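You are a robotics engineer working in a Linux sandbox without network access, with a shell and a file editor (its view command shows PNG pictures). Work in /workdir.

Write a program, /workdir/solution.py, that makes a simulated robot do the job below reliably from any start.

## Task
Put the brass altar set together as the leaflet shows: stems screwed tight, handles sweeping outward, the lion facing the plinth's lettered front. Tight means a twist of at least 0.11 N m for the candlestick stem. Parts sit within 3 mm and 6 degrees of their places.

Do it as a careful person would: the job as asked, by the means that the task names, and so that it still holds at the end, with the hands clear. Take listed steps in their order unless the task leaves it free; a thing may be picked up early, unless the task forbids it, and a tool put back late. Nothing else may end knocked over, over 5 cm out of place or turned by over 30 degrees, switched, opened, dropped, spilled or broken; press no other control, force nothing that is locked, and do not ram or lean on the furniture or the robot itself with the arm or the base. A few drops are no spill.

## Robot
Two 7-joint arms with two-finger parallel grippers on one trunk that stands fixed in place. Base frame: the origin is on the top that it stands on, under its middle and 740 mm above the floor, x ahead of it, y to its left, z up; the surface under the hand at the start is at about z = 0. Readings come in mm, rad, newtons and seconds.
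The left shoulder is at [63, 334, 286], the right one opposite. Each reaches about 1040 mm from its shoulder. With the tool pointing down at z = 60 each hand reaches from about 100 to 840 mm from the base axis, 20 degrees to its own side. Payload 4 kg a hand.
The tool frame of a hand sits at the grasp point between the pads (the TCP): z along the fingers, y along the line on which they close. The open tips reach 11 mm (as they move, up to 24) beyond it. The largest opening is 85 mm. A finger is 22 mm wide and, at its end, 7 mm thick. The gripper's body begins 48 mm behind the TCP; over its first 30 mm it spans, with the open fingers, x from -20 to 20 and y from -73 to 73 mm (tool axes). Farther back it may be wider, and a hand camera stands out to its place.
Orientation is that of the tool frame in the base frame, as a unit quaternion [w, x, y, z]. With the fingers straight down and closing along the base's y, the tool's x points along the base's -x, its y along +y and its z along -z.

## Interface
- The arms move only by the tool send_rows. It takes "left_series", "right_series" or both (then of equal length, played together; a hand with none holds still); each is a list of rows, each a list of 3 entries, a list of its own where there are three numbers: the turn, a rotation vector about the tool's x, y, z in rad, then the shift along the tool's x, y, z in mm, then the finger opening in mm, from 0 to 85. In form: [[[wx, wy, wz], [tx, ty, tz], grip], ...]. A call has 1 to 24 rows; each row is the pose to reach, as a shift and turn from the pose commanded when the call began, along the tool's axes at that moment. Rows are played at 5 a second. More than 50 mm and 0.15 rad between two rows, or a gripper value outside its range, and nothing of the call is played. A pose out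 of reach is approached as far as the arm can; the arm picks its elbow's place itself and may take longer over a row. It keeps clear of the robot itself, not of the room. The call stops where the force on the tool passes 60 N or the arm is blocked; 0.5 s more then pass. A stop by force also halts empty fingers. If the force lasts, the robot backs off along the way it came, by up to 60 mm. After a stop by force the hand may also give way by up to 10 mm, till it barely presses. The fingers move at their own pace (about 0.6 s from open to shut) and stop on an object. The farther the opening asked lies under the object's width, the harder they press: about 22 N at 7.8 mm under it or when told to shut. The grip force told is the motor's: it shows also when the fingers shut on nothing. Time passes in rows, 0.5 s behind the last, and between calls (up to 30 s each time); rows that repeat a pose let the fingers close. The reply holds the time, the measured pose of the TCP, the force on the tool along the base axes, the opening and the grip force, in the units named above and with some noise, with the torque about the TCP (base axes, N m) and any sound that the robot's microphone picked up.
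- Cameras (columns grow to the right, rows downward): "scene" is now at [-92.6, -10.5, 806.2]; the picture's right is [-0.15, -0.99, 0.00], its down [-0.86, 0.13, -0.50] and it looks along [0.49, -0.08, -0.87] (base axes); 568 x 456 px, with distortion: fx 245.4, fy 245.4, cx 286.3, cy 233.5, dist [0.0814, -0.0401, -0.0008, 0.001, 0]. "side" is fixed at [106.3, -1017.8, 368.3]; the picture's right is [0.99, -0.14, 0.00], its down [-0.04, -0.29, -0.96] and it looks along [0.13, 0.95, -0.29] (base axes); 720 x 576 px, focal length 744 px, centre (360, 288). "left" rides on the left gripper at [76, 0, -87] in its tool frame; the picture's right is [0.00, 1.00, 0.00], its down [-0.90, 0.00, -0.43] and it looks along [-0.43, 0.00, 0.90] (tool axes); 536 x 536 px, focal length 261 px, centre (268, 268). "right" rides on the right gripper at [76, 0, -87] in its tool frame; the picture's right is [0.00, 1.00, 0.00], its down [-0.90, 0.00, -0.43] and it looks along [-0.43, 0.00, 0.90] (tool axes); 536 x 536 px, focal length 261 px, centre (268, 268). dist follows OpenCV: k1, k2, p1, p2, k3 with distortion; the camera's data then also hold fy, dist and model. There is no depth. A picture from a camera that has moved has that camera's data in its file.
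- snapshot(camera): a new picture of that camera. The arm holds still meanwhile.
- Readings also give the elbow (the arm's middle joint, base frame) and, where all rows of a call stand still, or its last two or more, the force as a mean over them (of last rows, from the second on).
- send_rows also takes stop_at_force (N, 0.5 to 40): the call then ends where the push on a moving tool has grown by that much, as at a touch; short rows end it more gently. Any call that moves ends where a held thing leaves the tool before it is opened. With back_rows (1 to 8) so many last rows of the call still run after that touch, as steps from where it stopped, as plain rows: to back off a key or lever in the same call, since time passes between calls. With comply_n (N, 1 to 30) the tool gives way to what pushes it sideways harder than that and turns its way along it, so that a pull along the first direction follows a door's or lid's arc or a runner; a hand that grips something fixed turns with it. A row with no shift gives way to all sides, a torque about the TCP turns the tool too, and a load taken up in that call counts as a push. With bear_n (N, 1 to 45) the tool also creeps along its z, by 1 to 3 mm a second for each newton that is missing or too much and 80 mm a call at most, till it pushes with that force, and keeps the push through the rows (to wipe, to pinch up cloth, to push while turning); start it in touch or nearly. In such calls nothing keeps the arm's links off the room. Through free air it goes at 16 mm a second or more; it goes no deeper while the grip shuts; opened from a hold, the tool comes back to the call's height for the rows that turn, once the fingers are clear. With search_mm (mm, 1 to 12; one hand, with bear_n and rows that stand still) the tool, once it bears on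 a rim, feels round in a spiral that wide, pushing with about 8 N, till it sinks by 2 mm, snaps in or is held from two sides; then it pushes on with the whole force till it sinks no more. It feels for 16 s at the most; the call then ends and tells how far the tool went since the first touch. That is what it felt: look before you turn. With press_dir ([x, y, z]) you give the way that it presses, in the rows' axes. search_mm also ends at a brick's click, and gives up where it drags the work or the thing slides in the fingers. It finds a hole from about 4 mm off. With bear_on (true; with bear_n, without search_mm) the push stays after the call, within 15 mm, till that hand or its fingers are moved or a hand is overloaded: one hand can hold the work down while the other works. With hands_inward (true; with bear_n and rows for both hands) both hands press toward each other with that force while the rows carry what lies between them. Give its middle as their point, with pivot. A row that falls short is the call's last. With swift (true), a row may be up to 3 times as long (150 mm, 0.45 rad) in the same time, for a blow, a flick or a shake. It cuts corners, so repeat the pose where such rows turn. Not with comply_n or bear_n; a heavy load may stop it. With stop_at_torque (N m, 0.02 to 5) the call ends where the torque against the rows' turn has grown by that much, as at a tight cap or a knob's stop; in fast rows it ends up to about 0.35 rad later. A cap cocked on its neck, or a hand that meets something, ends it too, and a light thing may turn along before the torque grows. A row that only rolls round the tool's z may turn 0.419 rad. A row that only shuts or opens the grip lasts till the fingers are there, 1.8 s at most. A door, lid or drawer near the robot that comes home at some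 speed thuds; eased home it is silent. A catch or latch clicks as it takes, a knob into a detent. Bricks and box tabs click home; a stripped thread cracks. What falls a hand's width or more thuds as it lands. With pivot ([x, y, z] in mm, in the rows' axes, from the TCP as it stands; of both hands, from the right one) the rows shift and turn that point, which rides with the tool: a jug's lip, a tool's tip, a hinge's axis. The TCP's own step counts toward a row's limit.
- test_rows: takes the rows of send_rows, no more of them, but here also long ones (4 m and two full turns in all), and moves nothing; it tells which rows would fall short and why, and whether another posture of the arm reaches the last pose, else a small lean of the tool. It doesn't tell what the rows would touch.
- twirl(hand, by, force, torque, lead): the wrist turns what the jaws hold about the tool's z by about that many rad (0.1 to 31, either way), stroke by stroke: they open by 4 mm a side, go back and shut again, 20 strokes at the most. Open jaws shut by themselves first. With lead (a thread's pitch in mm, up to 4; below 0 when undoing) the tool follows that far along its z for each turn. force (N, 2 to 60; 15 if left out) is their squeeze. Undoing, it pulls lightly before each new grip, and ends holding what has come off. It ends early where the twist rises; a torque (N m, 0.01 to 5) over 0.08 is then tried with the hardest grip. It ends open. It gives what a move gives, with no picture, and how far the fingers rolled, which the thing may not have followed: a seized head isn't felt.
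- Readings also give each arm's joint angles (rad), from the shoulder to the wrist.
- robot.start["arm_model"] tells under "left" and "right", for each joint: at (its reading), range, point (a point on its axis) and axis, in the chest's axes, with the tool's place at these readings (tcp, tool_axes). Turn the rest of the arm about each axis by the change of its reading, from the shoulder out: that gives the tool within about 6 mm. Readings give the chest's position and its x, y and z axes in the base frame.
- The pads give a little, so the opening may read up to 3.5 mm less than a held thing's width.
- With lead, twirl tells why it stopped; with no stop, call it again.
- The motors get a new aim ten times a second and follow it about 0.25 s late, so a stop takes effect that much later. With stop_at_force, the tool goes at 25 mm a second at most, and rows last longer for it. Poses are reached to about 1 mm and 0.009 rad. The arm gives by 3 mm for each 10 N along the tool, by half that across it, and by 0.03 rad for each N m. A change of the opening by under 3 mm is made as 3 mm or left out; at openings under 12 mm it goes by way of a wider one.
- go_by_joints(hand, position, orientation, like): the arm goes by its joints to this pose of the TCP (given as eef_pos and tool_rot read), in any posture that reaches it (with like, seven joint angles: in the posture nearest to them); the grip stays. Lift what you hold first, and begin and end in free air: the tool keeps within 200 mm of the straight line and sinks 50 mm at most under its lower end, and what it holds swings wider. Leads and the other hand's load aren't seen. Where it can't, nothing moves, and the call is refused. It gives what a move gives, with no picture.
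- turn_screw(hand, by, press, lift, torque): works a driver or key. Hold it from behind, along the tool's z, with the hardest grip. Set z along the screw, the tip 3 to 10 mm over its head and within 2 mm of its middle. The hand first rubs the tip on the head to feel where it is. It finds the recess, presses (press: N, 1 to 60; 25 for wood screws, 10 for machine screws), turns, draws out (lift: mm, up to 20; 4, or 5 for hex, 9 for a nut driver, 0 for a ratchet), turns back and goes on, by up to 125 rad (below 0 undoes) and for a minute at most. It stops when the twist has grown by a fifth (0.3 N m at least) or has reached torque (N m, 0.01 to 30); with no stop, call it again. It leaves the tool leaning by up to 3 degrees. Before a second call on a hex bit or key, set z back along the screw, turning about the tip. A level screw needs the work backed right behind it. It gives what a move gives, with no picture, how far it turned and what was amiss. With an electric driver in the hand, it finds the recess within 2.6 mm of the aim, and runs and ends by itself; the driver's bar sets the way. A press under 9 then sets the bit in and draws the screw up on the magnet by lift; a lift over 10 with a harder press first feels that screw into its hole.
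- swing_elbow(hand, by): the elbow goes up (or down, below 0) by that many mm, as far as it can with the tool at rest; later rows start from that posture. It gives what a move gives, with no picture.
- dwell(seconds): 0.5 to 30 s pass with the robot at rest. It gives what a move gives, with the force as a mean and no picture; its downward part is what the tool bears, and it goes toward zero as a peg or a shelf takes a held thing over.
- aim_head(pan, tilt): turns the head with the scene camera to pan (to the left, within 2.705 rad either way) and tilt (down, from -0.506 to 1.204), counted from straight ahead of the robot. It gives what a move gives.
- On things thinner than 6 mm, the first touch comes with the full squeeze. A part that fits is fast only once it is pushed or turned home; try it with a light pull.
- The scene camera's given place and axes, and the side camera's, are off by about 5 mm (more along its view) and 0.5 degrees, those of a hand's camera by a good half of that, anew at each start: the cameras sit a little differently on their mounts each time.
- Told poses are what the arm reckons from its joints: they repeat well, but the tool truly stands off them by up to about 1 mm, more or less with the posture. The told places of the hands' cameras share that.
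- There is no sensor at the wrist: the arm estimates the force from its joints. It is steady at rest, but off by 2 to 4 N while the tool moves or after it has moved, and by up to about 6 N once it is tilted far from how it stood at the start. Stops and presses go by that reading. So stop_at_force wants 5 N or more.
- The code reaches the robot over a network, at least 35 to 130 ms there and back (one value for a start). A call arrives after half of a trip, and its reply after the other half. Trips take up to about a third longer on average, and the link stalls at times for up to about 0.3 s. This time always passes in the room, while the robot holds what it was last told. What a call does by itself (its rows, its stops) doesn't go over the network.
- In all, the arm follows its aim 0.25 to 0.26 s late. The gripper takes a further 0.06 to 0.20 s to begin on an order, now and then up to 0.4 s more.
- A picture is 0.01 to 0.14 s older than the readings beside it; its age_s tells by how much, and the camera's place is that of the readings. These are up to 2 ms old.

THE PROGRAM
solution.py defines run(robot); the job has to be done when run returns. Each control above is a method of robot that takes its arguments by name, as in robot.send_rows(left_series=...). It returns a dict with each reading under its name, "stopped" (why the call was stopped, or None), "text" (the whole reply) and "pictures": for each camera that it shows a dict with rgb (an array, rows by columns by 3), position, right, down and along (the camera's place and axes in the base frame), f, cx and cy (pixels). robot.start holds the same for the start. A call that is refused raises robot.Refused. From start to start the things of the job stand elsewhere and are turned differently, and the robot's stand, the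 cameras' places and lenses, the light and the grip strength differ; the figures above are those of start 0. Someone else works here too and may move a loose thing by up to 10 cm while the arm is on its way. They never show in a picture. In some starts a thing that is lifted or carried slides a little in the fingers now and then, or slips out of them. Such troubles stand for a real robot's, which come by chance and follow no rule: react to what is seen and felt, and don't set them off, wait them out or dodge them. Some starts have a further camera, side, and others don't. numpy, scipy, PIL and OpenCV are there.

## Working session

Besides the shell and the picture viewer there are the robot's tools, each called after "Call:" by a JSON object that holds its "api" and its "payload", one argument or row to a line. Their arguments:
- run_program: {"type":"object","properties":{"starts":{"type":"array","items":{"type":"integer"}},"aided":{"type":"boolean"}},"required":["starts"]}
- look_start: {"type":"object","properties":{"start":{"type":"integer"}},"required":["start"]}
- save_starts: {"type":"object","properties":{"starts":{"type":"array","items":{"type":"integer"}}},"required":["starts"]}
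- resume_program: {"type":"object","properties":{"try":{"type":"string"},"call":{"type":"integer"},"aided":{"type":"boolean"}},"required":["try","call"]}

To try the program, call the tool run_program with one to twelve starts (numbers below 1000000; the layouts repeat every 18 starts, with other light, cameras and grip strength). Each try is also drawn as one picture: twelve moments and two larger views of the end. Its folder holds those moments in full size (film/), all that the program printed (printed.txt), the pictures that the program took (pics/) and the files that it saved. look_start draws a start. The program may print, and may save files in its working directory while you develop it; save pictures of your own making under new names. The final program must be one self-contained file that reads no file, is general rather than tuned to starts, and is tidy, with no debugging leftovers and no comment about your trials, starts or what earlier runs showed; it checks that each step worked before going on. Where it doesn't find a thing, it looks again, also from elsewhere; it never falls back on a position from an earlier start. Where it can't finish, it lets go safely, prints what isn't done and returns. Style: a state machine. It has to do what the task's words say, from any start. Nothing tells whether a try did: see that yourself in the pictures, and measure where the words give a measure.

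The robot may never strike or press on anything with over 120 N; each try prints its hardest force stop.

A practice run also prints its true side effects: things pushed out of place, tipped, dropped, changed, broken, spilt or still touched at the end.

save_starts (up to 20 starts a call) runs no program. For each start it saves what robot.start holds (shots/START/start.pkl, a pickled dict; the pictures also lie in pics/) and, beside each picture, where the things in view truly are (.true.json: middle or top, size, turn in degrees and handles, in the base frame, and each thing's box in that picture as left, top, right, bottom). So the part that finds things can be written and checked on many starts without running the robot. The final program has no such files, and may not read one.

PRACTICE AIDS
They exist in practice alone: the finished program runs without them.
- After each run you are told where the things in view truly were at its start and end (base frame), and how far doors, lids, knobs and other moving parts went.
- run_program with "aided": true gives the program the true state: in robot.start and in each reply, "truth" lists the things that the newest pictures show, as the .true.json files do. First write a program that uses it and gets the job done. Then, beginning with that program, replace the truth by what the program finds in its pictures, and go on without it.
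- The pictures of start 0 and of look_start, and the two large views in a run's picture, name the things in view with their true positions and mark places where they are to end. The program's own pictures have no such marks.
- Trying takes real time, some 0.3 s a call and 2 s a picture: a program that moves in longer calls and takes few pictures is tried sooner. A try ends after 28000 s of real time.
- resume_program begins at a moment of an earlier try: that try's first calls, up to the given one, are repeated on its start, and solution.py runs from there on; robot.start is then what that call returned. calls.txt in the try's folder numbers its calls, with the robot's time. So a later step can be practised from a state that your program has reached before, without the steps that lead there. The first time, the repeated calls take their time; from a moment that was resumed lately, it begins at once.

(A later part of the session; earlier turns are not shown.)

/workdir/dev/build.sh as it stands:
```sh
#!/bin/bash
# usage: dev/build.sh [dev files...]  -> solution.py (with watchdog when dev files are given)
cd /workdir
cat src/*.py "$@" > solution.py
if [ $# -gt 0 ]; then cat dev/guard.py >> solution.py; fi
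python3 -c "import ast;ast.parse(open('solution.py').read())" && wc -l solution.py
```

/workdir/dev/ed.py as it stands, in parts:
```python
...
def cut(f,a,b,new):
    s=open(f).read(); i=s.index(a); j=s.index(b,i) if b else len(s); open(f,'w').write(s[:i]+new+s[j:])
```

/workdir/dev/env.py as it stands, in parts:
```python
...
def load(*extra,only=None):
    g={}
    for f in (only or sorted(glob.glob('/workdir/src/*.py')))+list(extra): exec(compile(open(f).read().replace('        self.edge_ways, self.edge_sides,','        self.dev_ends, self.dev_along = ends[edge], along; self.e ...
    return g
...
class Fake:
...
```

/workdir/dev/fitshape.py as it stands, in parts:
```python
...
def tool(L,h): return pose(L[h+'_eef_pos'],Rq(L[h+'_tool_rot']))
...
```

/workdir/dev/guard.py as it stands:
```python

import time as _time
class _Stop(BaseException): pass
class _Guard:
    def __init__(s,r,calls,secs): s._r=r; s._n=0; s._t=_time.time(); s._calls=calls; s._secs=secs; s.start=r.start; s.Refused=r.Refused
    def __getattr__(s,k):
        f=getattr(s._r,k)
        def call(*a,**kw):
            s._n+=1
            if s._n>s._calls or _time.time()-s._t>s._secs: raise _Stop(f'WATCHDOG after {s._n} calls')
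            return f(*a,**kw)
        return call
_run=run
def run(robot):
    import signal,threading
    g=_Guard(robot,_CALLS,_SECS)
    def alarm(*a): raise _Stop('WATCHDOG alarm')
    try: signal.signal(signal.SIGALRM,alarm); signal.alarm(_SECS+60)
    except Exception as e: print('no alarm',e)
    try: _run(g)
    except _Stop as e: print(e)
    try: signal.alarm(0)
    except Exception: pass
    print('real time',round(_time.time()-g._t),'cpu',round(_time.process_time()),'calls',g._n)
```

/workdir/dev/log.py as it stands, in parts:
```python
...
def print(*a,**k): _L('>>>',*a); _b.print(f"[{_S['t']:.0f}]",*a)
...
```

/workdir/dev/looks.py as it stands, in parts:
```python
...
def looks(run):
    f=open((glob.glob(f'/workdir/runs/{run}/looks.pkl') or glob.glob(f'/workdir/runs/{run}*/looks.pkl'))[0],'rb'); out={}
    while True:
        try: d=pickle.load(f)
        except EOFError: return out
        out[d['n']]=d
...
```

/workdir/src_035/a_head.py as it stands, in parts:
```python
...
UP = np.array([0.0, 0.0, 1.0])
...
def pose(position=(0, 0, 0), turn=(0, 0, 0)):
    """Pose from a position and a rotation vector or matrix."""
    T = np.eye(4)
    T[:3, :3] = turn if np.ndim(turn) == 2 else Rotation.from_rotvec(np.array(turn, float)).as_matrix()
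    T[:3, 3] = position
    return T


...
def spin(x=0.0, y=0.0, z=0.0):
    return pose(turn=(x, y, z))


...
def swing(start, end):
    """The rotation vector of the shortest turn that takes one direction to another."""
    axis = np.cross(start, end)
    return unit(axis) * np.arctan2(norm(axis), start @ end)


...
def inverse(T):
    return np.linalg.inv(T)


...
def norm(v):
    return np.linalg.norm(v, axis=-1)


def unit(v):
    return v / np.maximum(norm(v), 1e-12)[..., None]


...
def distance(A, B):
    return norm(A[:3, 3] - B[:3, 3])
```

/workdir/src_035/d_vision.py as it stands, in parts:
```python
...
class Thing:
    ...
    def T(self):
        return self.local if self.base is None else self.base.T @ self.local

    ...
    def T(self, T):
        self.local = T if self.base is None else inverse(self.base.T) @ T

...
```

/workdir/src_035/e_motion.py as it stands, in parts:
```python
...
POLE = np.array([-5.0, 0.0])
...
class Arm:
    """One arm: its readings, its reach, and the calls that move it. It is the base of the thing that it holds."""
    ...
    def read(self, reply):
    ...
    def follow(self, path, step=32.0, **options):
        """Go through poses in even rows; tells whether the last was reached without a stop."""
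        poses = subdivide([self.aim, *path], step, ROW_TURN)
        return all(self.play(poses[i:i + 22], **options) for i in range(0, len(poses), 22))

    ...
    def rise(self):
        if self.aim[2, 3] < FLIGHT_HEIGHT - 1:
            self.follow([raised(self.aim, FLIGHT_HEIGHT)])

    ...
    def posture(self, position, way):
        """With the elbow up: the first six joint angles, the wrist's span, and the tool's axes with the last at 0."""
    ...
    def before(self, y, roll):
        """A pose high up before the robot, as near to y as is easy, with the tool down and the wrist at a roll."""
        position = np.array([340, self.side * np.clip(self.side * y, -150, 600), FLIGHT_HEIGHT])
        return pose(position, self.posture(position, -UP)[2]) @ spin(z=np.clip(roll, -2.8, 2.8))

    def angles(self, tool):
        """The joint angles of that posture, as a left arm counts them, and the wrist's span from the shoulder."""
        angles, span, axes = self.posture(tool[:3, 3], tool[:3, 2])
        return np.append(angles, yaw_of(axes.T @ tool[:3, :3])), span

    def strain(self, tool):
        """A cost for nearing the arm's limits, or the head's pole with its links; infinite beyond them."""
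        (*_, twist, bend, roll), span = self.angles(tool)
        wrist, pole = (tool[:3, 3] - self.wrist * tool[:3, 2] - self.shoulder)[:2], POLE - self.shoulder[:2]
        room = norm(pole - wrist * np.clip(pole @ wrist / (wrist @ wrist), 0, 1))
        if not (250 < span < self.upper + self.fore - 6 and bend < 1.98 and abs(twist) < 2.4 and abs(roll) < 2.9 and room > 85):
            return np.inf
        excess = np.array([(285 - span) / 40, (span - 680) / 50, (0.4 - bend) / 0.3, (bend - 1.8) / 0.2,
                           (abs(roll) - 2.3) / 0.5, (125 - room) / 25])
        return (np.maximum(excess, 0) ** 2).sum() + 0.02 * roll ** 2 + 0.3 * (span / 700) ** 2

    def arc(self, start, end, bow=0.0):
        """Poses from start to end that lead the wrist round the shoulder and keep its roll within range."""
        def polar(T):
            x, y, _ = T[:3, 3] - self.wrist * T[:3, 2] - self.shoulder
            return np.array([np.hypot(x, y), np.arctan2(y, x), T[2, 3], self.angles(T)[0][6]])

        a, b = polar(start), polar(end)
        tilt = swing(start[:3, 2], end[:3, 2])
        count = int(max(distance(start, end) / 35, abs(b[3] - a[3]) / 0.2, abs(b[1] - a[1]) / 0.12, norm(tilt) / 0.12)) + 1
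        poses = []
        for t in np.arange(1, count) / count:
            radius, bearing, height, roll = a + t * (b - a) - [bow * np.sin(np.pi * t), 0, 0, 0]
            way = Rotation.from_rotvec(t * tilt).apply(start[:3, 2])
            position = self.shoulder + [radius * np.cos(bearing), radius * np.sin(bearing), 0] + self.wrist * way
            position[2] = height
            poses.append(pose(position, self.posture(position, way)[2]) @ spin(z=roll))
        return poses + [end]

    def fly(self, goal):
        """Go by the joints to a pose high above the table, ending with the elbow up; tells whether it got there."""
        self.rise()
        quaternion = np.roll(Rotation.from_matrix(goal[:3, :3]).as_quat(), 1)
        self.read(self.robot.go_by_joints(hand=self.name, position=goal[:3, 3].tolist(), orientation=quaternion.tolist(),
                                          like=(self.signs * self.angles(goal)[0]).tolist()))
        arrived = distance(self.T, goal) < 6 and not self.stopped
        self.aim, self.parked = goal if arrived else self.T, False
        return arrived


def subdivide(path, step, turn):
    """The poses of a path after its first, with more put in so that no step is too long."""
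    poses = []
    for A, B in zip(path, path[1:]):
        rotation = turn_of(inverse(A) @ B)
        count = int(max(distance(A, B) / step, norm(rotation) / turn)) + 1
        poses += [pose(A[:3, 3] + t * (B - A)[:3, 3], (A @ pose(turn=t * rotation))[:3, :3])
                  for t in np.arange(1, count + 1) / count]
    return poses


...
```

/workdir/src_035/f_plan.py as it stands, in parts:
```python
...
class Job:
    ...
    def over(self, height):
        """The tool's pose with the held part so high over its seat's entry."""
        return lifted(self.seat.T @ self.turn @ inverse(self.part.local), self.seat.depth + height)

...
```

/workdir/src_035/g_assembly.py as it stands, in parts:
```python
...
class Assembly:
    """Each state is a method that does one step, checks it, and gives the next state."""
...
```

```bash
cd /workdir && sed -n 250,296p runs/035_start66/calls.txt; echo ---; sed -n 248,272p runs/035_start72/calls.txt; cat dev/probe9.py
```

```text
250 621.9 s send_rows
251 622.1 s snapshot
252 623.0 s send_rows
253 624.9 s send_rows
254 626.5 s send_rows
255 626.6 s snapshot
256 627.5 s test_rows
257 629.9 s send_rows
258 632.3 s send_rows
259 635.5 s send_rows
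260 636.4 s swing_elbow
261 637.3 s send_rows
262 637.5 s test_rows
263 637.6 s test_rows
264 637.8 s test_rows
265 637.9 s test_rows
266 638.0 s test_rows
267 638.2 s test_rows
268 638.3 s test_rows
269 638.5 s test_rows
270 638.8 s test_rows
271 641.2 s send_rows
272 643.7 s swing_elbow
273 646.3 s send_rows
274 648.9 s send_rows
275 650.7 s send_rows
276 652.3 s send_rows
277 652.4 s snapshot
278 653.6 s test_rows
279 653.8 s test_rows
280 654.0 s test_rows
281 654.2 s test_rows
282 654.3 s test_rows
283 654.5 s test_rows
284 654.6 s test_rows
285 654.8 s test_rows
286 656.5 s send_rows
287 661.5 s send_rows
288 666.5 s send_rows
289 671.6 s send_rows
290 676.6 s send_rows
291 680.8 s send_rows
292 682.7 s send_rows
293 684.5 s send_rows
294 684.7 s test_rows
295 684.9 s test_rows
296 685.0 s test_rows
---
248 584.2 s snapshot
249 586.4 s send_rows
250 586.5 s snapshot
251 587.5 s send_rows
252 589.6 s send_rows
253 591.4 s send_rows
254 591.5 s snapshot
255 592.5 s test_rows
256 594.9 s send_rows
257 597.3 s send_rows
258 599.8 s send_rows
259 602.4 s send_rows
260 605.2 s send_rows
261 606.8 s send_rows
262 608.4 s send_rows
263 608.6 s snapshot
264 609.0 s test_rows
265 611.3 s send_rows
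266 612.9 s send_rows
267 617.7 s send_rows
268 619.7 s send_rows
269 621.4 s send_rows
270 621.5 s test_rows
271 624.2 s send_rows
272 627.9 s swing_elbow
_CALLS,_SECS=60,600
def run(robot):
    np.set_printoptions(suppress=True,precision=2,linewidth=200)
    arm=Arm(robot,'right') if 'arm_model' in robot.start else None
    print(arm.T[:3,3],arm.elbow,arm.angles(arm.T)[0],arm.joints*arm.signs)
    sag=arm.shoulder[2]+arm.upper*np.cos(arm.angles(arm.T)[0][1])-arm.elbow[2]
    r=robot.swing_elbow(hand='right',by=sag); T=arm.T; arm.read(r); print(sag,r['text'][:420].replace('\n','; '),r['text'][-300:],arm.elbow,arm.joints*arm.signs,(inverse(T)@arm.T)[:3,3])
```

```bash
cd /workdir && cat dev/t_way.py | head -40; cat dev/world.py | head -40; ls dev; cat > dev/probe10.py <<'EOF'
_CALLS,_SECS=60,600
def run(robot):
    np.set_printoptions(suppress=True,precision=2,linewidth=200)
    arm=Arm(robot,'right')
    print(arm.T[:3,3],arm.T[:3,2],arm.elbow,arm.angles(arm.T),arm.joints*arm.signs)
    sag=arm.shoulder[2]+arm.upper*np.cos(arm.angles(arm.T)[0][1])-arm.elbow[2]
    for by in (sag,60,30):
        try:
            r=robot.swing_elbow(hand='right',by=by); T=arm.T; arm.read(r); print(by,r['text'][-200:].replace('\n','; '),arm.elbow,arm.joints*arm.signs,(inverse(T)@arm.T)[:3,3])
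        except robot.Refused as e: print('refused',by,e)
EOF
bash dev/build.sh dev/probe10.py
```

```text
from dev.looks import *
import re
def cases(runs):
    for run in runs:
        lines=open(f'runs/{run}/log.txt').read().split('\n'); L=looks(run); last=0; st=''
        for i,l in enumerate(lines):
            m=re.findall(r'#(\d+)',l)
            if m: last=int(m[0])
            if 'no free way' in l: yield run,l,last,L
def world(run,d):
    A=Assembly(Fake(int(run.split('start')[1])%18)); v,th,part=mk(d)
    A.leaflets=th; arm=[a for a in A.arms if a.name==d['arm']][0]; arm.T=arm.aim=d['tool']; arm.width=d['width']
    return A,arm
if __name__=='__main__':
  for run,l,last,L in cases(['018_start%d'%s for s in (23,24,26,30,31,34)]):
    d=L[last+1] if L[last+1]['state']=='check' else L[last]
    A,arm=world(run,d); cl=A.cloud(arm); G=Gripper(arm.width); ang,span=arm.angles(arm.T)
    print(run,l,d['n'],d['state'],d['part'] and d['part'][0],arm.name,arm.T[:3,3].round(),arm.T[:3,2].round(2),'strain %.1f'%arm.strain(arm.T),'span %.0f/%.0f'%(span,arm.upper+arm.fore),ang[4:].round(2),'gap %.1f'%G.gap(arm.T,cl),
      'aside',[(round(arm.strain(T),1),round(G.gap(T,cl))) for T in [lifted(arm.aim,40)@spin(z=r) for r in (1.4,-1.4)]])
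import sys,time,glob,pickle,json,re,os
sys.path.insert(0,'/workdir')
from dev.env import *
g=load(); globals().update({k:v for k,v in g.items() if not k.startswith('__')})
np.set_printoptions(suppress=True,precision=2,linewidth=200)
NAMES={'altar plinth':'plinth','brass urn':'urn','lion lid':'lid','drip pan':'pan','candle socket':'socket','candlestick stem':'stem','handle stand':'stand','urn handle':'handle','gift box leaflet':'leaflet','altar set leaflet':'leaflet','xylophone leaflet':'leaflet'}
def true_things(s):
    d=pickle.load(open(sorted(glob.glob(f'/workdir/runs/009_start{s}/survey.pkl')+glob.glob(f'/workdir/runs/01[0-2]_start{s}/survey.pkl'))[-1],'rb')) if s!=14 else dict(truth=sum((json.load(open(f))['things'] for f in glob.glob('/workdir/shots/14/pics/*.true.json')),[]))
    out=[]
    for t in d['truth']:
        k=NAMES.get(t['name'])
        if not k: continue
        yaw=np.radians(t['yaw'])
        if t['tilt']>45: T=pose([*t['centre'][:2],0],(0,0,yaw))@FALLEN['stem'][0]
        else:
            m=SHAPES[k].middle*[1,1,0]*(k!='leaflet')
            T=pose([*t['centre'][:2],20 if k=='handle' else 0],(0,0,yaw))@pose(-m)
        th=Thing(k,T)
        if not any(o.kind==k and distance(o.T,T)<20 for o in out): out.append(th)
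    return out
all_survey.sh
base0.py
build.sh
cfg.py
drop.py
ed.py
env.py
fit2.py
fit3.py
fitshape.py
guard.py
held.sh
held_report.py
log.py
looks.py
mont.py
probe.py
probe2.py
probe6.py
probe7.py
probe8.py
probe9.py
probe_cam.py
rect.py
shapes0.py
shapes1.py
stats.py
t_astray.py
t_crop.py
t_fall.py
t_first.py
t_held.py
t_ident.py
t_leaf.py
t_load.py
t_loadfit.py
t_loads.py
t_oracle.py
t_plan.py
t_seated.py
t_side.py
t_survey.py
t_way.py
tmp.py
track.py
world.py
x1.py
x2.py
x3.py
x4.py
2089 solution.py
```

Call:
{"api": "resume_program", "payload": {
  "try": "035_start72",
  "call": 259
}}

```text
start 72: the program ran to its end; ended at 606 s after 3 calls; force stops 0; side effects: br stem0 is still touched; picture: runs/036_start72/film.png
truly, at the start (base frame, mm): altar plinth middle [359.0, -72.0, 31.0], turned -99.0 degrees; brass urn middle [384.0, -323.0, 51.0], turned 82.0 degrees; urn handle middle [201.0, -356.0, 45.0], turned -85.0 degrees; urn handle middle [207.0, -421.0, 45.0], turned -85.0 degrees; lion lid middle [251.0, -515.0, 32.0], turned -164.0 degrees; drip pan middle [114.0, 21.0, 7.0], turned -19.0 degrees; candle socket middle [213.0, 2.0, 16.0], turned -122.0 degrees; drip pan middle [281.0, 387.0, 7.0], turned -90.0 degrees; candle socket middle [218.0, 107.0, 16.0], turned -123.0 degrees; candlestick stem middle [333.0, 225.0, 14.0], turned -103.0 degrees; candlestick stem middle [275.0, -390.0, 45.0], turned -127.0 degrees; red gift box lid flap middle [530.0, -50.0, 2.0], turned to -0.0 degrees (shut 90.0, open 0.0); red gift box lid middle [597.0, -50.0, 2.0], turned to -0.0 degrees (shut 90.0, open 0.0); red gift box left lid wing middle [595.0, -145.0, 2.0], turned to 0.0 degrees (shut 90.0, open 0.0); red gift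 box back wall middle [669.0, -50.0, 2.0], turned to -0.0 degrees (shut 90.0, open 0.0); red gift box left back ear middle [670.0, -157.0, 2.0], turned to 0.0 degrees (shut 90.0, open 0.0)
truly, at the end (base frame, mm): altar plinth middle [359.0, -72.0, 31.0], turned -99.0 degrees; brass urn middle [360.0, -72.0, 65.0], turned -100.0 degrees; urn handle middle [369.0, -16.0, 117.0], turned 80.0 degrees; urn handle middle [350.0, -127.0, 117.0], turned -99.0 degrees; lion lid middle [360.0, -72.0, 140.0], turned -100.0 degrees; drip pan middle [114.0, 21.0, 7.0], turned -19.0 degrees; candle socket middle [213.0, 2.0, 16.0], turned -122.0 degrees; drip pan middle [281.0, 387.0, 7.0], turned -90.0 degrees; candle socket middle [218.0, 107.0, 16.0], turned -123.0 degrees; candlestick stem middle [400.0, 264.0, 75.0], turned -97.0 degrees; candlestick stem middle [342.0, -181.0, 97.0], turned -83.0 degrees; altar set leaflet middle [533.0, 333.0, 133.0], turned -88.0 degrees; red gift box right lid wing middle [595.0, 44.0, 2.0], turned to 0.0 degrees (shut 90.0, open 0.0); red gift box lid flap middle [530.0, -50.0, 2.0], turned to -0.0 degrees (shut 90.0, open 0.0); red gift box right back ear middle [670.0, 57.0, 2.0], turned to 0.0 degrees (shut 90.0, open 0.0); baked mooncake middle [750.0, 185.0, 16.0], turned 90.0 degrees
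truly, parts that move: red gift box lid flap turns from 90 (shut) to 0 (open) degrees: -0 at the start, -0 to -0 on the way, -0 at the end; red gift box lid turns from 90 (shut) to 0 (open) degrees: -0 at the start, -0 to -0 on the way, -0 at the end; red gift box left lid wing turns from 90 (shut) to 0 (open) degrees: 0 at the start, 0 to 0 on the way, 0 at the end; red gift box back wall turns from 90 (shut) to 0 (open) degrees: -0 at the start, -0 to -0 on the way, -0 at the end; red gift box left back ear turns from 90 (shut) to 0 (open) degrees: 0 at the start, 0 to 0 on the way, 0 at the end; red gift box right lid wing turns from 90 (shut) to 0 (open) degrees: 0 at the start, 0 to 0 on the way, 0 at the end; red gift box right back ear turns from 90 (shut) to 0 (open) degrees: 0 at the start, 0 to 0 on the way, 0 at the end
[398.2 250.3  79.4] [ 0.08  0.7  -0.71] [ 349.1 -164.   542. ] (array([-0.86,  0.84,  0.  ,  1.75,  1.88,  0.43, -2.34]), np.float64(479.53948271144924)) [-0.54  0.92  0.51  1.73 -0.87 -0.11  0.18]
24.046083789093473 857, -0.197, 1.737, 1.25, -0.302, -0.7]; right_elbow: [299.0, -122.0, 562.1]; chest position: [0.1, 0.0, 285.9]; chest axes: [[1.0, 0.0, 0.0], [0.0, 1.0, 0.0], [0.0, 0.0, 1.0]]; head pan, tilt: [0.0, 1.0] [ 299.  -122.   562.1] [-0.73  0.86  0.2   1.74 -1.25 -0.3   0.7 ] [-0.34  0.11  0.22]
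60 .1, 561.8]; right hand out of reach, approached as far as the arm can: row 1; chest position: [0.1, 0.0, 285.9]; chest axes: [[1.0, 0.0, 0.0], [0.0, 1.0, 0.0], [0.0, 0.0, 1.0]]; head pan, tilt: [0.0, 1.0] [ 300.1 -122.1  561.8] [-0.73  0.86  0.2   1.74 -1.25 -0.3   0.7 ] [-0.06  0.1   0.08]
30 .1, 561.8]; right hand out of reach, approached as far as the arm can: row 1; chest position: [0.1, 0.0, 285.9]; chest axes: [[1.0, 0.0, 0.0], [0.0, 1.0, 0.0], [0.0, 0.0, 1.0]]; head pan, tilt: [0.0, 1.0] [ 300.1 -122.1  561.8] [-0.73  0.86  0.2   1.74 -1.25 -0.3   0.7 ] [0. 0. 0.]
real time 4 cpu 1 calls 3
```

```bash
cd /workdir && cat > dev/probe10.py <<'EOF'
_CALLS,_SECS=60,600
def run(robot):
    np.set_printoptions(suppress=True,precision=2,linewidth=200)
    arm=Arm(robot,'left')
    def show(t): print(t,arm.T[:3,3],arm.T[:3,2],arm.elbow,arm.angles(arm.T)[0],arm.joints*arm.signs)
    show('start'); print(robot.start['arm_model']['left']['range'], robot.start['right_eef_pos'])
    def go(goal,like):
        q=np.roll(Rotation.from_matrix(goal[:3, :3]).as_quat(), 1)
        try:
            r=robot.go_by_joints(hand='left',position=goal[:3,3].tolist(),orientation=q.tolist(),**({} if like is None else dict(like=list(like))))
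            arm.read(r); show('ok'); return True
        except robot.Refused as e: print('refused',e); return False
    for roll in (-2,0,2):
        goal=arm.before(300,roll)
        if go(goal,arm.signs*arm.angles(goal)[0]): return
    print('same pose')
    if go(arm.T,arm.signs*arm.angles(arm.T)[0]): return
    print('no like')
    goal=arm.before(300,0)
    go(goal,None)
    go(goal,arm.signs*arm.angles(goal)[0])
EOF
bash dev/build.sh dev/probe10.py
```

```text
2100 solution.py
```

Call:
{"api": "resume_program", "payload": {
  "try": "035_start66",
  "call": 274
}}

```text
start 66: the program ran to its end; ended at 661 s after 6 calls; force stops 0; side effects: br stem0 is still touched; picture: runs/037_start66/film.png
truly, at the start (base frame, mm): altar plinth middle [354.0, -198.0, 31.0], turned -90.0 degrees; brass urn middle [373.0, -464.0, 51.0], turned -72.0 degrees; urn handle middle [212.0, -535.0, 45.0], turned -71.0 degrees; urn handle middle [233.0, -596.0, 45.0], turned -71.0 degrees; lion lid middle [262.0, -400.0, 32.0], turned 172.0 degrees; drip pan middle [206.0, -241.0, 7.0], turned 92.0 degrees; candle socket middle [108.0, 44.0, 16.0], turned 80.0 degrees; drip pan middle [459.0, -112.0, 7.0], turned -18.0 degrees; candle socket middle [239.0, -65.0, 16.0], turned 8.0 degrees; candlestick stem middle [371.0, 57.0, 14.0], turned 36.0 degrees; candlestick stem middle [300.0, -596.0, 45.0], turned -93.0 degrees; altar set leaflet middle [568.0, 177.0, 133.0], turned -92.0 degrees; red gift box right lid wing middle [595.0, -106.0, 2.0], turned to 0.0 degrees (shut 90.0, open 0.0); handle stand middle [223.0, -566.0, 10.0], turned -71.0 degrees; red gift box right back ear middle [670.0, -93.0, 2.0], turned to 0.0 degrees (shut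 90.0, open 0.0); teal banded bamboo tube middle [335.0, -979.0, 9.0], turned -90.0 degrees
truly, at the end (base frame, mm): altar plinth middle [353.0, -198.0, 31.0], turned -89.0 degrees; brass urn middle [353.0, -198.0, 65.0], turned -90.0 degrees; urn handle middle [353.0, -142.0, 117.0], turned 91.0 degrees; urn handle middle [354.0, -254.0, 117.0], turned -90.0 degrees; lion lid middle [353.0, -198.0, 140.0], turned -89.0 degrees; drip pan middle [206.0, -241.0, 7.0], turned 92.0 degrees; candle socket middle [108.0, 44.0, 16.0], turned 80.0 degrees; drip pan middle [459.0, -112.0, 7.0], turned -18.0 degrees; candle socket middle [239.0, -65.0, 16.0], turned 8.0 degrees; candlestick stem middle [333.0, 301.0, 322.0], turned -6.0 degrees; candlestick stem middle [352.0, -88.0, 97.0], turned -72.0 degrees; altar set leaflet middle [568.0, 177.0, 133.0], turned -92.0 degrees; handle stand middle [223.0, -566.0, 10.0], turned -71.0 degrees
truly, parts that move: red gift box right lid wing turns from 90 (shut) to 0 (open) degrees: 0 at the start, 0 to 0 on the way, 0 at the end; red gift box right back ear turns from 90 (shut) to 0 (open) degrees: 0 at the start, 0 to 0 on the way, 0 at the end; red gift box lid flap turns from 90 (shut) to 0 (open) degrees: -0 at the start, -0 to -0 on the way, -0 at the end; red gift box lid turns from 90 (shut) to 0 (open) degrees: -0 at the start, -0 to -0 on the way, -0 at the end; red gift box left lid wing turns from 90 (shut) to 0 (open) degrees: 0 at the start, 0 to 0 on the way, 0 at the end; red gift box back wall turns from 90 (shut) to 0 (open) degrees: -0 at the start, -0 to -0 on the way, -0 at the end; red gift box left back ear turns from 90 (shut) to 0 (open) degrees: 0 at the start, 0 to 0 on the way, 0 at the end
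start [316.4 424.7 335.7] [ 0.  0. -1.] [ 41.9 283.1 704. ] [-0.35 -0.08  0.    1.85  0.    1.38 -1.35] [-1.36 -0.11 -0.88  1.83  3.06 -1.39  1.94]
[[-3.05433, 3.05433], [-2.19911, 2.19911], [-3.05433, 3.05433], [0.03491, 2.53073], [-3.05433, 3.05433], [-2.04204, 2.04204], [-3.05433, 3.05433]] [130.4, -700.1, 400.0]
refused it found no way there; nothing moved
refused it found no way there; nothing moved
refused it found no way there; nothing moved
same pose
refused it found no way there; nothing moved
no like
ok [339.6 300.1 334.7] [-0. -0. -1.] [219.9  30.9 534.8] [ 0.1  -0.06  0.    1.83 -0.    1.38  0.01] [-2.09 -0.93 -0.87  1.81  2.43 -1.94 -1.87]
refused it found no way there; nothing moved
real time 15 cpu 1 calls 6
```

```bash
cd /workdir && bash dev/build.sh >/dev/null; cat dev/looks.py | head -30; cat dev/t_plan.py; cat > /tmp/t.py <<'EOF'
from dev.looks import *
A=Assembly(Fake(0)); arms={a.name:a for a in A.arms}
rows=[]
for run in sorted(glob.glob('runs/03[1-5]_start*'))+sorted(glob.glob('runs/029_start*')):
    run=run[5:]
    if not os.path.exists(f'runs/{run}/looks.pkl'): continue
    f=open(f'runs/{run}/looks.pkl','rb')
    while True:
        try: d=pickle.load(f)
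        except EOFError: break
        ang,span=arms[d['arm']].angles(d['tool'])
        rows.append((run,d['n'],d['state'],d['part'] and d['part'][0],ang[5]*np.cos(ang[4]),ang[5]*np.sin(ang[4])))
pickle.dump(rows,open('/tmp/uv.pkl','wb'))
import collections
for c,r in ((-0.35,0.5),(-0.55,0.72),(-0.6,0.85)):
    bad=[x for x in rows if np.hypot(x[4]-c,x[5])<r]
    print(c,r,len(bad),len(rows),collections.Counter((x[2],x[3]) for x in bad))
for x in rows:
    if x[2] in('grasp','set_down','align') and np.hypot(x[4]+.55,x[5])<.72: print(x[:4],np.round(x[4:],2))
EOF
python3 - <<EOF
exec(open('/tmp/t.py').read())
EOF
```

```text
from dev.world import *
def looks(run):
    f=open((glob.glob(f'/workdir/runs/{run}/looks.pkl') or glob.glob(f'/workdir/runs/{run}*/looks.pkl'))[0],'rb'); out={}
    while True:
        try: d=pickle.load(f)
        except EOFError: return out
        out[d['n']]=d
def mk(d,mount=None):
    pic=dict(d['pic'],rgb=cv2.imdecode(d['png'],1))
    v=View(pic,d['mount'].copy() if mount is None else mount,hand_screens(d['tool'],d['width']))
    th=[Thing(k,T) for k,T,b in d['things']]
    for t,(k,T,b) in zip(th,d['things']): t.put(T,None if b is None else th[b])
    part=None
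    if d['part']:
        k,T,i=d['part']; part=th[i] if i is not None else Thing(k,T if d['load'] is None else d['tool']@d['load'])
    return v,th,part
if __name__=='__main__':
    # usage: run n1 n2 ... [-p pad] ; shows the part of the job with neighbours, as predicted before the fit
    a=sys.argv[1:]; pad=40; box=400; raw='-r' in a
    if raw: a.remove('-r')
    if '-p' in a: i=a.index('-p'); pad=int(a[i+1]); del a[i:i+2]
    if '-b' in a: i=a.index('-b'); box=int(a[i+1]); del a[i:i+2]
    L=looks(a[0]); ims=[]
    for n in map(int,a[1:]):
        v,th,part=mk(L[n])
        if part is None: lo,hi=np.array([0,0]),v.size
        else:
            pts=v.project(place(part.T,part.shape.points))[0]; lo=np.clip(pts.min(0)-pad,0,v.size-8).astype(int); hi=np.clip(pts.max(0)+pad,lo+8,v.size).astype(int)
        s=box/max(hi-lo); im=cv2.resize(np.clip(v.colour[lo[1]:hi[1],lo[0]:hi[0],::-1]*215,0,255).astype('u1'),None,fx=s,fy=s,interpolation=cv2.INTER_CUBIC)
        al=[t for t in th if t.kind!='leaflet']+([part] if part and part not in th else [])
from dev.world import *
def make(s):
    things=true_things(s); A=Assembly(Fake(s))
    A.plinth.part=[t for t in things if t.kind=='plinth'][0]
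    A.leaflets=[t for t in things if t.kind=='leaflet']; A.stand=([t for t in things if t.kind=='stand']+[None])[0]
    A.loose=[t for t in things if t.kind in HOLDS]
    hs=[t for t in A.loose if t.kind=='handle']
    if A.stand is None and len(hs)==2:
        h=min(hs,key=lambda h:h.T[:3,0]@h.T[:3,3]); A.stand=Thing('stand',h.T@inverse(RACK_SLOTS[0]))
    elif A.stand.T[:3,0]@hs[0].T[:3,0]<0: A.stand.T=A.stand.T@spin(z=np.pi)
    return A
def simulate(A,most=22,until=None):
    line=[]
    for _ in range(most):
        if not A.open_seats or (until and until()): break
        t0=time.time()
        try: st=A.choose()
        except Setback as e: line.append(f'!!{e}'); break
        if st!=A.approach: line.append('!!'+st.__name__); break
        job=A.job; P=job.pick; cl=A.cloud(job.arm,job.part); c0=effort(job.arm,P)+tightness(job.arm,job.grasp,P,cl,90)
        S=P@shift(z=-90); w0=next(routes(job.arm,job.arm.before(S[1,3],job.arm.angles(S)[0][6]),S,Gripper(job.grasp.opening),A.cloud(job.arm),(20,12)),None)
        if not w0: line.append('!!NOAPPROACH')
        if job.stroke is not None:
            line.append(f"SHOVE {job.arm.name[0]} l{np.pi-lean_of(P):.1f} c{c0:.1f} {job.stroke[:2].round()} {time.time()-t0:.0f}s"); A.setbacks[job.key]+=1
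            T=pose(job.stroke*0.9)@job.part.T; m=place(T,job.part.shape.middle)
            if job.part.bottom>15 and not (np.abs(place(inverse(A.plinth.part.T),m)[:2])<[150,55]).all(): T=lifted(T,-job.part.bottom)
            job.part.put(T); continue
        job.arm.T=P; A.loose.remove(job.part); job.part.put(job.part.T,job.arm)
        if not job.choose_seat(A.cloud(job.arm)): line.append('!!noseat'); break
        T=job.seat.T@job.turn; E=job.over(-job.seat.depth); c1=effort(job.arm,E)+tightness(job.arm,job.grasp,E,cl,40,job.seat.threaded)
        G=Gripper(job.grasp.width,job.part); t1=time.time(); w1=next(low_routes(job.arm,lifted(P,25),job.over(HOVERS[0]),G,A.cloud(job.arm)),None); hs=' h%.0f/%.0f(%.1fs)'%(np.mean([G.lowest(q) for q in w1]),max(G.lowest(q) for q in w1),time.time()-t1) if w1 else ' HIGH'
        if not w1:
            w1=next(routes(job.arm,lifted(P,25),job.over(HOVERS[0]),G,A.cloud(job.arm),(25,12)),None)
            if w1: hs+='%.0f/%.0f'%(np.mean([G.lowest(q) for q in w1]),max(G.lowest(q) for q in w1))
        line.append(f"{job.part.kind[:3]}{'' if job.seat.under else '>T%d'%np.degrees(lean_of(T))} {job.arm.name[0]} l{np.pi-lean_of(P):.1f} c{c0:.1f}/{c1:.1f}"+hs+(f' d{job.grasp.cost:.1f}' if job.grasp.cost else '')+('' if w1 else ' !!NOWAY')+(f' {time.time()-t0:.0f}s' if time.time()-t0>4 else ''))
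        if job.seat.under:
            job.seat.part=Thing(job.part.kind,job.seat.T,job.seat.under.part)
            if job.seat not in A.seats: A.loose.append(job.seat.part); line[-1]+=' SLOT'
        else:
            l=np.degrees(lean_of(T)); k=job.part.kind
            if (k=='lid' and l<30) or (k=='pan' and l<80): T=pose(place(T,job.part.shape.middle)*[1,1,0])@resting(k,pose(turn=swing(T[:3,2],UP))@T)
            if k=='handle' and 0.5<abs(T[2,1])<0.95: T=pose(place(T,job.part.shape.middle)*[1,1,0])@resting(k,pose(turn=swing(T[:3,1]*np.sign(T[2,1]),UP))@T)
            job.part.put(T); A.loose.append(job.part)
    else: line.append('!!ENDLESS')
    return line
if __name__=='__main__':
    t0=time.time(); print({k:len(grasps(k)) for k in HOLDS},time.time()-t0)
    for s in map(int,sys.argv[1:]):
        t0=time.time(); line=simulate(make(s)); print(s,'%.0fs'%(time.time()-t0),'; '.join(line),flush=True)
-0.35 0.5 24 3441 Counter({('approach', 'stem'): 17, ('grasp', 'stem'): 4, ('insert', 'handle'): 1, ('check', 'handle'): 1, ('set_down', 'stem'): 1})
-0.55 0.72 33 3441 Counter({('approach', 'stem'): 19, ('grasp', 'stem'): 6, ('check', 'handle'): 3, ('align', 'handle'): 2, ('set_down', 'stem'): 2, ('insert', 'handle'): 1})
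-0.6 0.85 66 3441 Counter({('approach', 'stem'): 25, ('grasp', 'stem'): 8, ('align', 'handle'): 6, ('examine', None): 6, ('check', 'handle'): 5, ('approach', 'handle'): 4, ('set_down', 'stem'): 4, ('approach', 'socket'): 3, ('grasp', 'handle'): 2, ('approach', 'lid'): 1, ('set_down', 'socket'): 1, ('insert', 'handle'): 1})
('035_start72', 58, 'grasp', 'stem') [0.05 0.15]
('035_start75', 66, 'grasp', 'stem') [0.03 0.34]
('035_start77', 140, 'grasp', 'stem') [-0.04  0.4 ]
('029_start54', 58, 'grasp', 'stem') [0.05 0.15]
('029_start58', 181, 'align', 'handle') [ 0.   -0.41]
('029_start58', 182, 'align', 'handle') [-0.04 -0.41]
('029_start61', 50, 'grasp', 'stem') [-0.21  0.26]
('029_start63', 260, 'set_down', 'stem') [-0.38  0.48]
('029_start64', 57, 'grasp', 'stem') [-0.2  0.3]
('029_start65', 91, 'set_down', 'stem') [-0.22  0.53]
```

```bash
cd /workdir && python3 - <<'EOF'
exec(open('dev/ed.py').read())
f='src/e_motion.py'
cut(f,'''        """A cost for nearing the arm's limits''','''    def arc(self''','''        """A cost for nearing the arm's limits, or the head's pole with its links; infinite beyond them.

        The wrist must not get near to straight, where the controller would drop the elbow and flip the wrist over.
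        """
        (*_, twist, bend, roll), span = self.angles(tool)
        wrist, pole = (tool[:3, 3] - self.wrist * tool[:3, 2] - self.shoulder)[:2], POLE - self.shoulder[:2]
        room = norm(pole - wrist * np.clip(pole @ wrist / (wrist @ wrist), 0, 1))
        crook = np.hypot(bend * np.cos(twist) + 0.55, bend * np.sin(twist)) - 0.72
        if not (250 < span < self.upper + self.fore - 6 and crook > 0 and bend < 1.98 and abs(twist) < 2.4
                and abs(roll) < 2.9 and room > 85):
            return np.inf
        excess = np.array([(285 - span) / 40, (span - 680) / 50, (0.22 - crook) / 0.18, (bend - 1.8) / 0.2,
                           (abs(roll) - 2.3) / 0.5, (125 - room) / 25])
        return (np.maximum(excess, 0) ** 2).sum() + 0.02 * roll ** 2 + 0.3 * (span / 700) ** 2

''')
cut(f,'''    def fly(self, goal):''','''def subdivide(''','''    def fly(self, goal):
        """Go by the joints to a pose high above the table, ending with the elbow up and the wrist the right way over."""
        self.rise()
        if self.signs[5] * self.joints[5] < -0.35:
            # A flipped wrist can only be turned back while it is nearly straight.
            wrist = pose(self.aim[:3, 3] - self.wrist * self.aim[:3, 2])
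            turn = swing(self.aim[:3, 2], unit(wrist[:3, 3] - self.elbow))
            self.follow([wrist @ pose(turn=turn - 0.25 * unit(turn)) @ inverse(wrist) @ self.aim])
            self.go_by_joints(self.aim)
        self.go_by_joints(goal)

    def go_by_joints(self, goal):
        quaternion = np.roll(Rotation.from_matrix(goal[:3, :3]).as_quat(), 1)
        self.read(self.robot.go_by_joints(hand=self.name, position=goal[:3, 3].tolist(), orientation=quaternion.tolist(),
                                          like=(self.signs * self.angles(goal)[0]).tolist()))
        self.aim, self.parked = goal if distance(self.T, goal) < 6 and not self.stopped else self.T, False


''')
EOF
grep -n "\.fly(" src/*.py; cat dev/ed.py; cat > dev/probe10.py <<'EOF'
_CALLS,_SECS=60,600
def run(robot):
    np.set_printoptions(suppress=True,precision=2,linewidth=200)
    arm=Arm(robot,'left'); arm.opening=0
    def show(t): print(t,arm.T[:3,3],arm.T[:3,2],arm.elbow,arm.angles(arm.T)[0],arm.joints*arm.signs)
    r0=Arm.read
    def rd(self,r): r0(self,r); show(r['stopped'])
    Arm.read=rd
    try: arm.fly(arm.before(300,0))
    except robot.Refused as e: print(e)
EOF
bash dev/build.sh dev/probe10.py
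```

```text
src/g_assembly.py:128:        arm.fly(goal)
src/g_assembly.py:132:            self.fly(arm, upright(130, 700 * arm.side, 400, np.pi + 1.2 * arm.side))
src/g_assembly.py:138:        self.fly(arm, arm.before(goal[1, 3], arm.angles(goal)[0][6]), load)
src/g_assembly.py:182:                self.fly(arm, upright(x, arm.side * y, FLIGHT_HEIGHT, np.pi) @ spin(y=0.2))
import os; os.chdir('/workdir')
def sub(f,a,b,n=1):
    s=open(f).read(); assert s.count(a)>=1,(f,a); open(f,'w').write(s.replace(a,b,n))
def cut(f,a,b,new):
    s=open(f).read(); i=s.index(a); j=s.index(b,i) if b else len(s); open(f,'w').write(s[:i]+new+s[j:])
2101 solution.py
```

Call:
{"api": "resume_program", "payload": {
  "try": "035_start66",
  "call": 274
}}

```text
start 66: the program ran to its end; ended at 652 s after 2 calls; force stops 0; side effects: br stem0 is still touched; picture: runs/038_start66/film.png
truly, at the start (base frame, mm): altar plinth middle [354.0, -198.0, 31.0], turned -90.0 degrees; brass urn middle [373.0, -464.0, 51.0], turned -72.0 degrees; urn handle middle [212.0, -535.0, 45.0], turned -71.0 degrees; urn handle middle [233.0, -596.0, 45.0], turned -71.0 degrees; lion lid middle [262.0, -400.0, 32.0], turned 172.0 degrees; drip pan middle [206.0, -241.0, 7.0], turned 92.0 degrees; candle socket middle [108.0, 44.0, 16.0], turned 80.0 degrees; drip pan middle [459.0, -112.0, 7.0], turned -18.0 degrees; candle socket middle [239.0, -65.0, 16.0], turned 8.0 degrees; candlestick stem middle [371.0, 57.0, 14.0], turned 36.0 degrees; candlestick stem middle [300.0, -596.0, 45.0], turned -93.0 degrees; altar set leaflet middle [568.0, 177.0, 133.0], turned -92.0 degrees; red gift box right lid wing middle [595.0, -106.0, 2.0], turned to 0.0 degrees (shut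 90.0, open 0.0); handle stand middle [223.0, -566.0, 10.0], turned -71.0 degrees; red gift box right back ear middle [670.0, -93.0, 2.0], turned to 0.0 degrees (shut 90.0, open 0.0); teal banded bamboo tube middle [335.0, -979.0, 9.0], turned -90.0 degrees
truly, at the end (base frame, mm): altar plinth middle [353.0, -198.0, 31.0], turned -89.0 degrees; brass urn middle [353.0, -198.0, 65.0], turned -90.0 degrees; urn handle middle [353.0, -142.0, 117.0], turned 91.0 degrees; urn handle middle [354.0, -254.0, 117.0], turned -90.0 degrees; lion lid middle [353.0, -198.0, 140.0], turned -89.0 degrees; drip pan middle [206.0, -241.0, 7.0], turned 92.0 degrees; candle socket middle [108.0, 44.0, 16.0], turned 80.0 degrees; drip pan middle [459.0, -112.0, 7.0], turned -18.0 degrees; candle socket middle [239.0, -65.0, 16.0], turned 8.0 degrees; candlestick stem middle [579.0, 552.0, 507.0], turned 174.0 degrees; candlestick stem middle [352.0, -88.0, 97.0], turned -72.0 degrees; handle stand middle [223.0, -566.0, 10.0], turned -71.0 degrees
truly, parts that move: red gift box right lid wing turns from 90 (shut) to 0 (open) degrees: 0 at the start, 0 to 0 on the way, 0 at the end; red gift box right back ear turns from 90 (shut) to 0 (open) degrees: 0 at the start, 0 to 0 on the way, 0 at the end
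None [565.7 553.  514.4] [ 0.81  0.41 -0.42] [ 53.9 261.9 700.8] [-0.36 -0.08  0.    1.84  0.41  0.27 -1.67] [-1.6  -0.15 -1.06  1.82  2.67 -0.28  2.29]
it found no way there; nothing moved
real time 3 cpu 0 calls 2
```

```bash
cd /workdir && cat > dev/probe10.py <<'EOF'
_CALLS,_SECS=90,600
def run(robot):
    np.set_printoptions(suppress=True,precision=2,linewidth=200)
    arm=Arm(robot,'left'); arm.opening=0
    def go(name,goal,like):
        q=np.roll(Rotation.from_matrix(goal[:3, :3]).as_quat(), 1)
        try:
            r=robot.go_by_joints(hand='left',position=goal[:3,3].tolist(),orientation=q.tolist(),like=list(like))
            arm.read(r); arm.aim=arm.T; print(name,'ok',arm.T[:3,3],arm.joints*arm.signs); return True
        except robot.Refused as e: print(name,'refused'); return False
    wrist = pose(arm.aim[:3, 3] - arm.wrist * arm.aim[:3, 2])
    turn = swing(arm.aim[:3, 2], unit(wrist[:3, 3] - arm.elbow))
    arm.follow([wrist @ pose(turn=turn - 0.25 * unit(turn)) @ inverse(wrist) @ arm.aim])
    T0,J0=arm.T,arm.joints
    w=T0[:3,3]-arm.wrist*T0[:3,2]
    def at(way,roll):
        p=w+arm.wrist*way
        return pose(p,arm.posture(p,way)[2])@spin(z=roll)
    out=unit((w-arm.shoulder)*[1,1,0])
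    goals=[('same roll2.3',at(T0[:3,2],2.3)),('same roll0',at(T0[:3,2],0))]
    goals+=[(f'pitch{p} roll{r}',at(out*np.sin(p)-UP*np.cos(p),r)) for p in (0.8,0.4) for r in (2.3,-1.6)]
    goals+=[(f'before roll{r}',arm.before(300,r)) for r in (2.3,0,-1.6)]
    for n,g in goals:
        if go(n,g,arm.signs*arm.angles(g)[0]):
            if not go('  back',T0,J0): break
EOF
bash dev/build.sh dev/probe10.py
```

```text
2116 solution.py
```

Call:
{"api": "resume_program", "payload": {
  "try": "035_start66",
  "call": 274
}}

```text
start 66: the program ran to its end; ended at 653 s after 10 calls; force stops 0; side effects: br stem0 is still touched; picture: runs/039_start66/film.png
truly, at the start (base frame, mm): altar plinth middle [354.0, -198.0, 31.0], turned -90.0 degrees; brass urn middle [373.0, -464.0, 51.0], turned -72.0 degrees; urn handle middle [212.0, -535.0, 45.0], turned -71.0 degrees; urn handle middle [233.0, -596.0, 45.0], turned -71.0 degrees; lion lid middle [262.0, -400.0, 32.0], turned 172.0 degrees; drip pan middle [206.0, -241.0, 7.0], turned 92.0 degrees; candle socket middle [108.0, 44.0, 16.0], turned 80.0 degrees; drip pan middle [459.0, -112.0, 7.0], turned -18.0 degrees; candle socket middle [239.0, -65.0, 16.0], turned 8.0 degrees; candlestick stem middle [371.0, 57.0, 14.0], turned 36.0 degrees; candlestick stem middle [300.0, -596.0, 45.0], turned -93.0 degrees; altar set leaflet middle [568.0, 177.0, 133.0], turned -92.0 degrees; red gift box right lid wing middle [595.0, -106.0, 2.0], turned to 0.0 degrees (shut 90.0, open 0.0); handle stand middle [223.0, -566.0, 10.0], turned -71.0 degrees; red gift box right back ear middle [670.0, -93.0, 2.0], turned to 0.0 degrees (shut 90.0, open 0.0); teal banded bamboo tube middle [335.0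, -979.0, 9.0], turned -90.0 degrees
truly, at the end (base frame, mm): altar plinth middle [353.0, -198.0, 31.0], turned -89.0 degrees; brass urn middle [353.0, -198.0, 65.0], turned -90.0 degrees; urn handle middle [353.0, -142.0, 117.0], turned 91.0 degrees; urn handle middle [354.0, -254.0, 117.0], turned -90.0 degrees; lion lid middle [353.0, -198.0, 140.0], turned -89.0 degrees; drip pan middle [206.0, -241.0, 7.0], turned 92.0 degrees; candle socket middle [108.0, 44.0, 16.0], turned 80.0 degrees; drip pan middle [459.0, -112.0, 7.0], turned -18.0 degrees; candle socket middle [239.0, -65.0, 16.0], turned 8.0 degrees; candlestick stem middle [578.0, 552.0, 506.0], turned 174.0 degrees; candlestick stem middle [352.0, -88.0, 97.0], turned -72.0 degrees; handle stand middle [223.0, -566.0, 10.0], turned -71.0 degrees
truly, parts that move: red gift box right lid wing turns from 90 (shut) to 0 (open) degrees: 0 at the start, 0 to 0 on the way, 0 at the end; red gift box right back ear turns from 90 (shut) to 0 (open) degrees: 0 at the start, 0 to 0 on the way, 0 at the end
same roll2.3 refused
same roll0 refused
pitch0.8 roll2.3 refused
pitch0.8 roll-1.6 refused
pitch0.4 roll2.3 refused
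pitch0.4 roll-1.6 refused
before roll2.3 refused
before roll0 refused
before roll-1.6 refused
real time 7 cpu 1 calls 10
```

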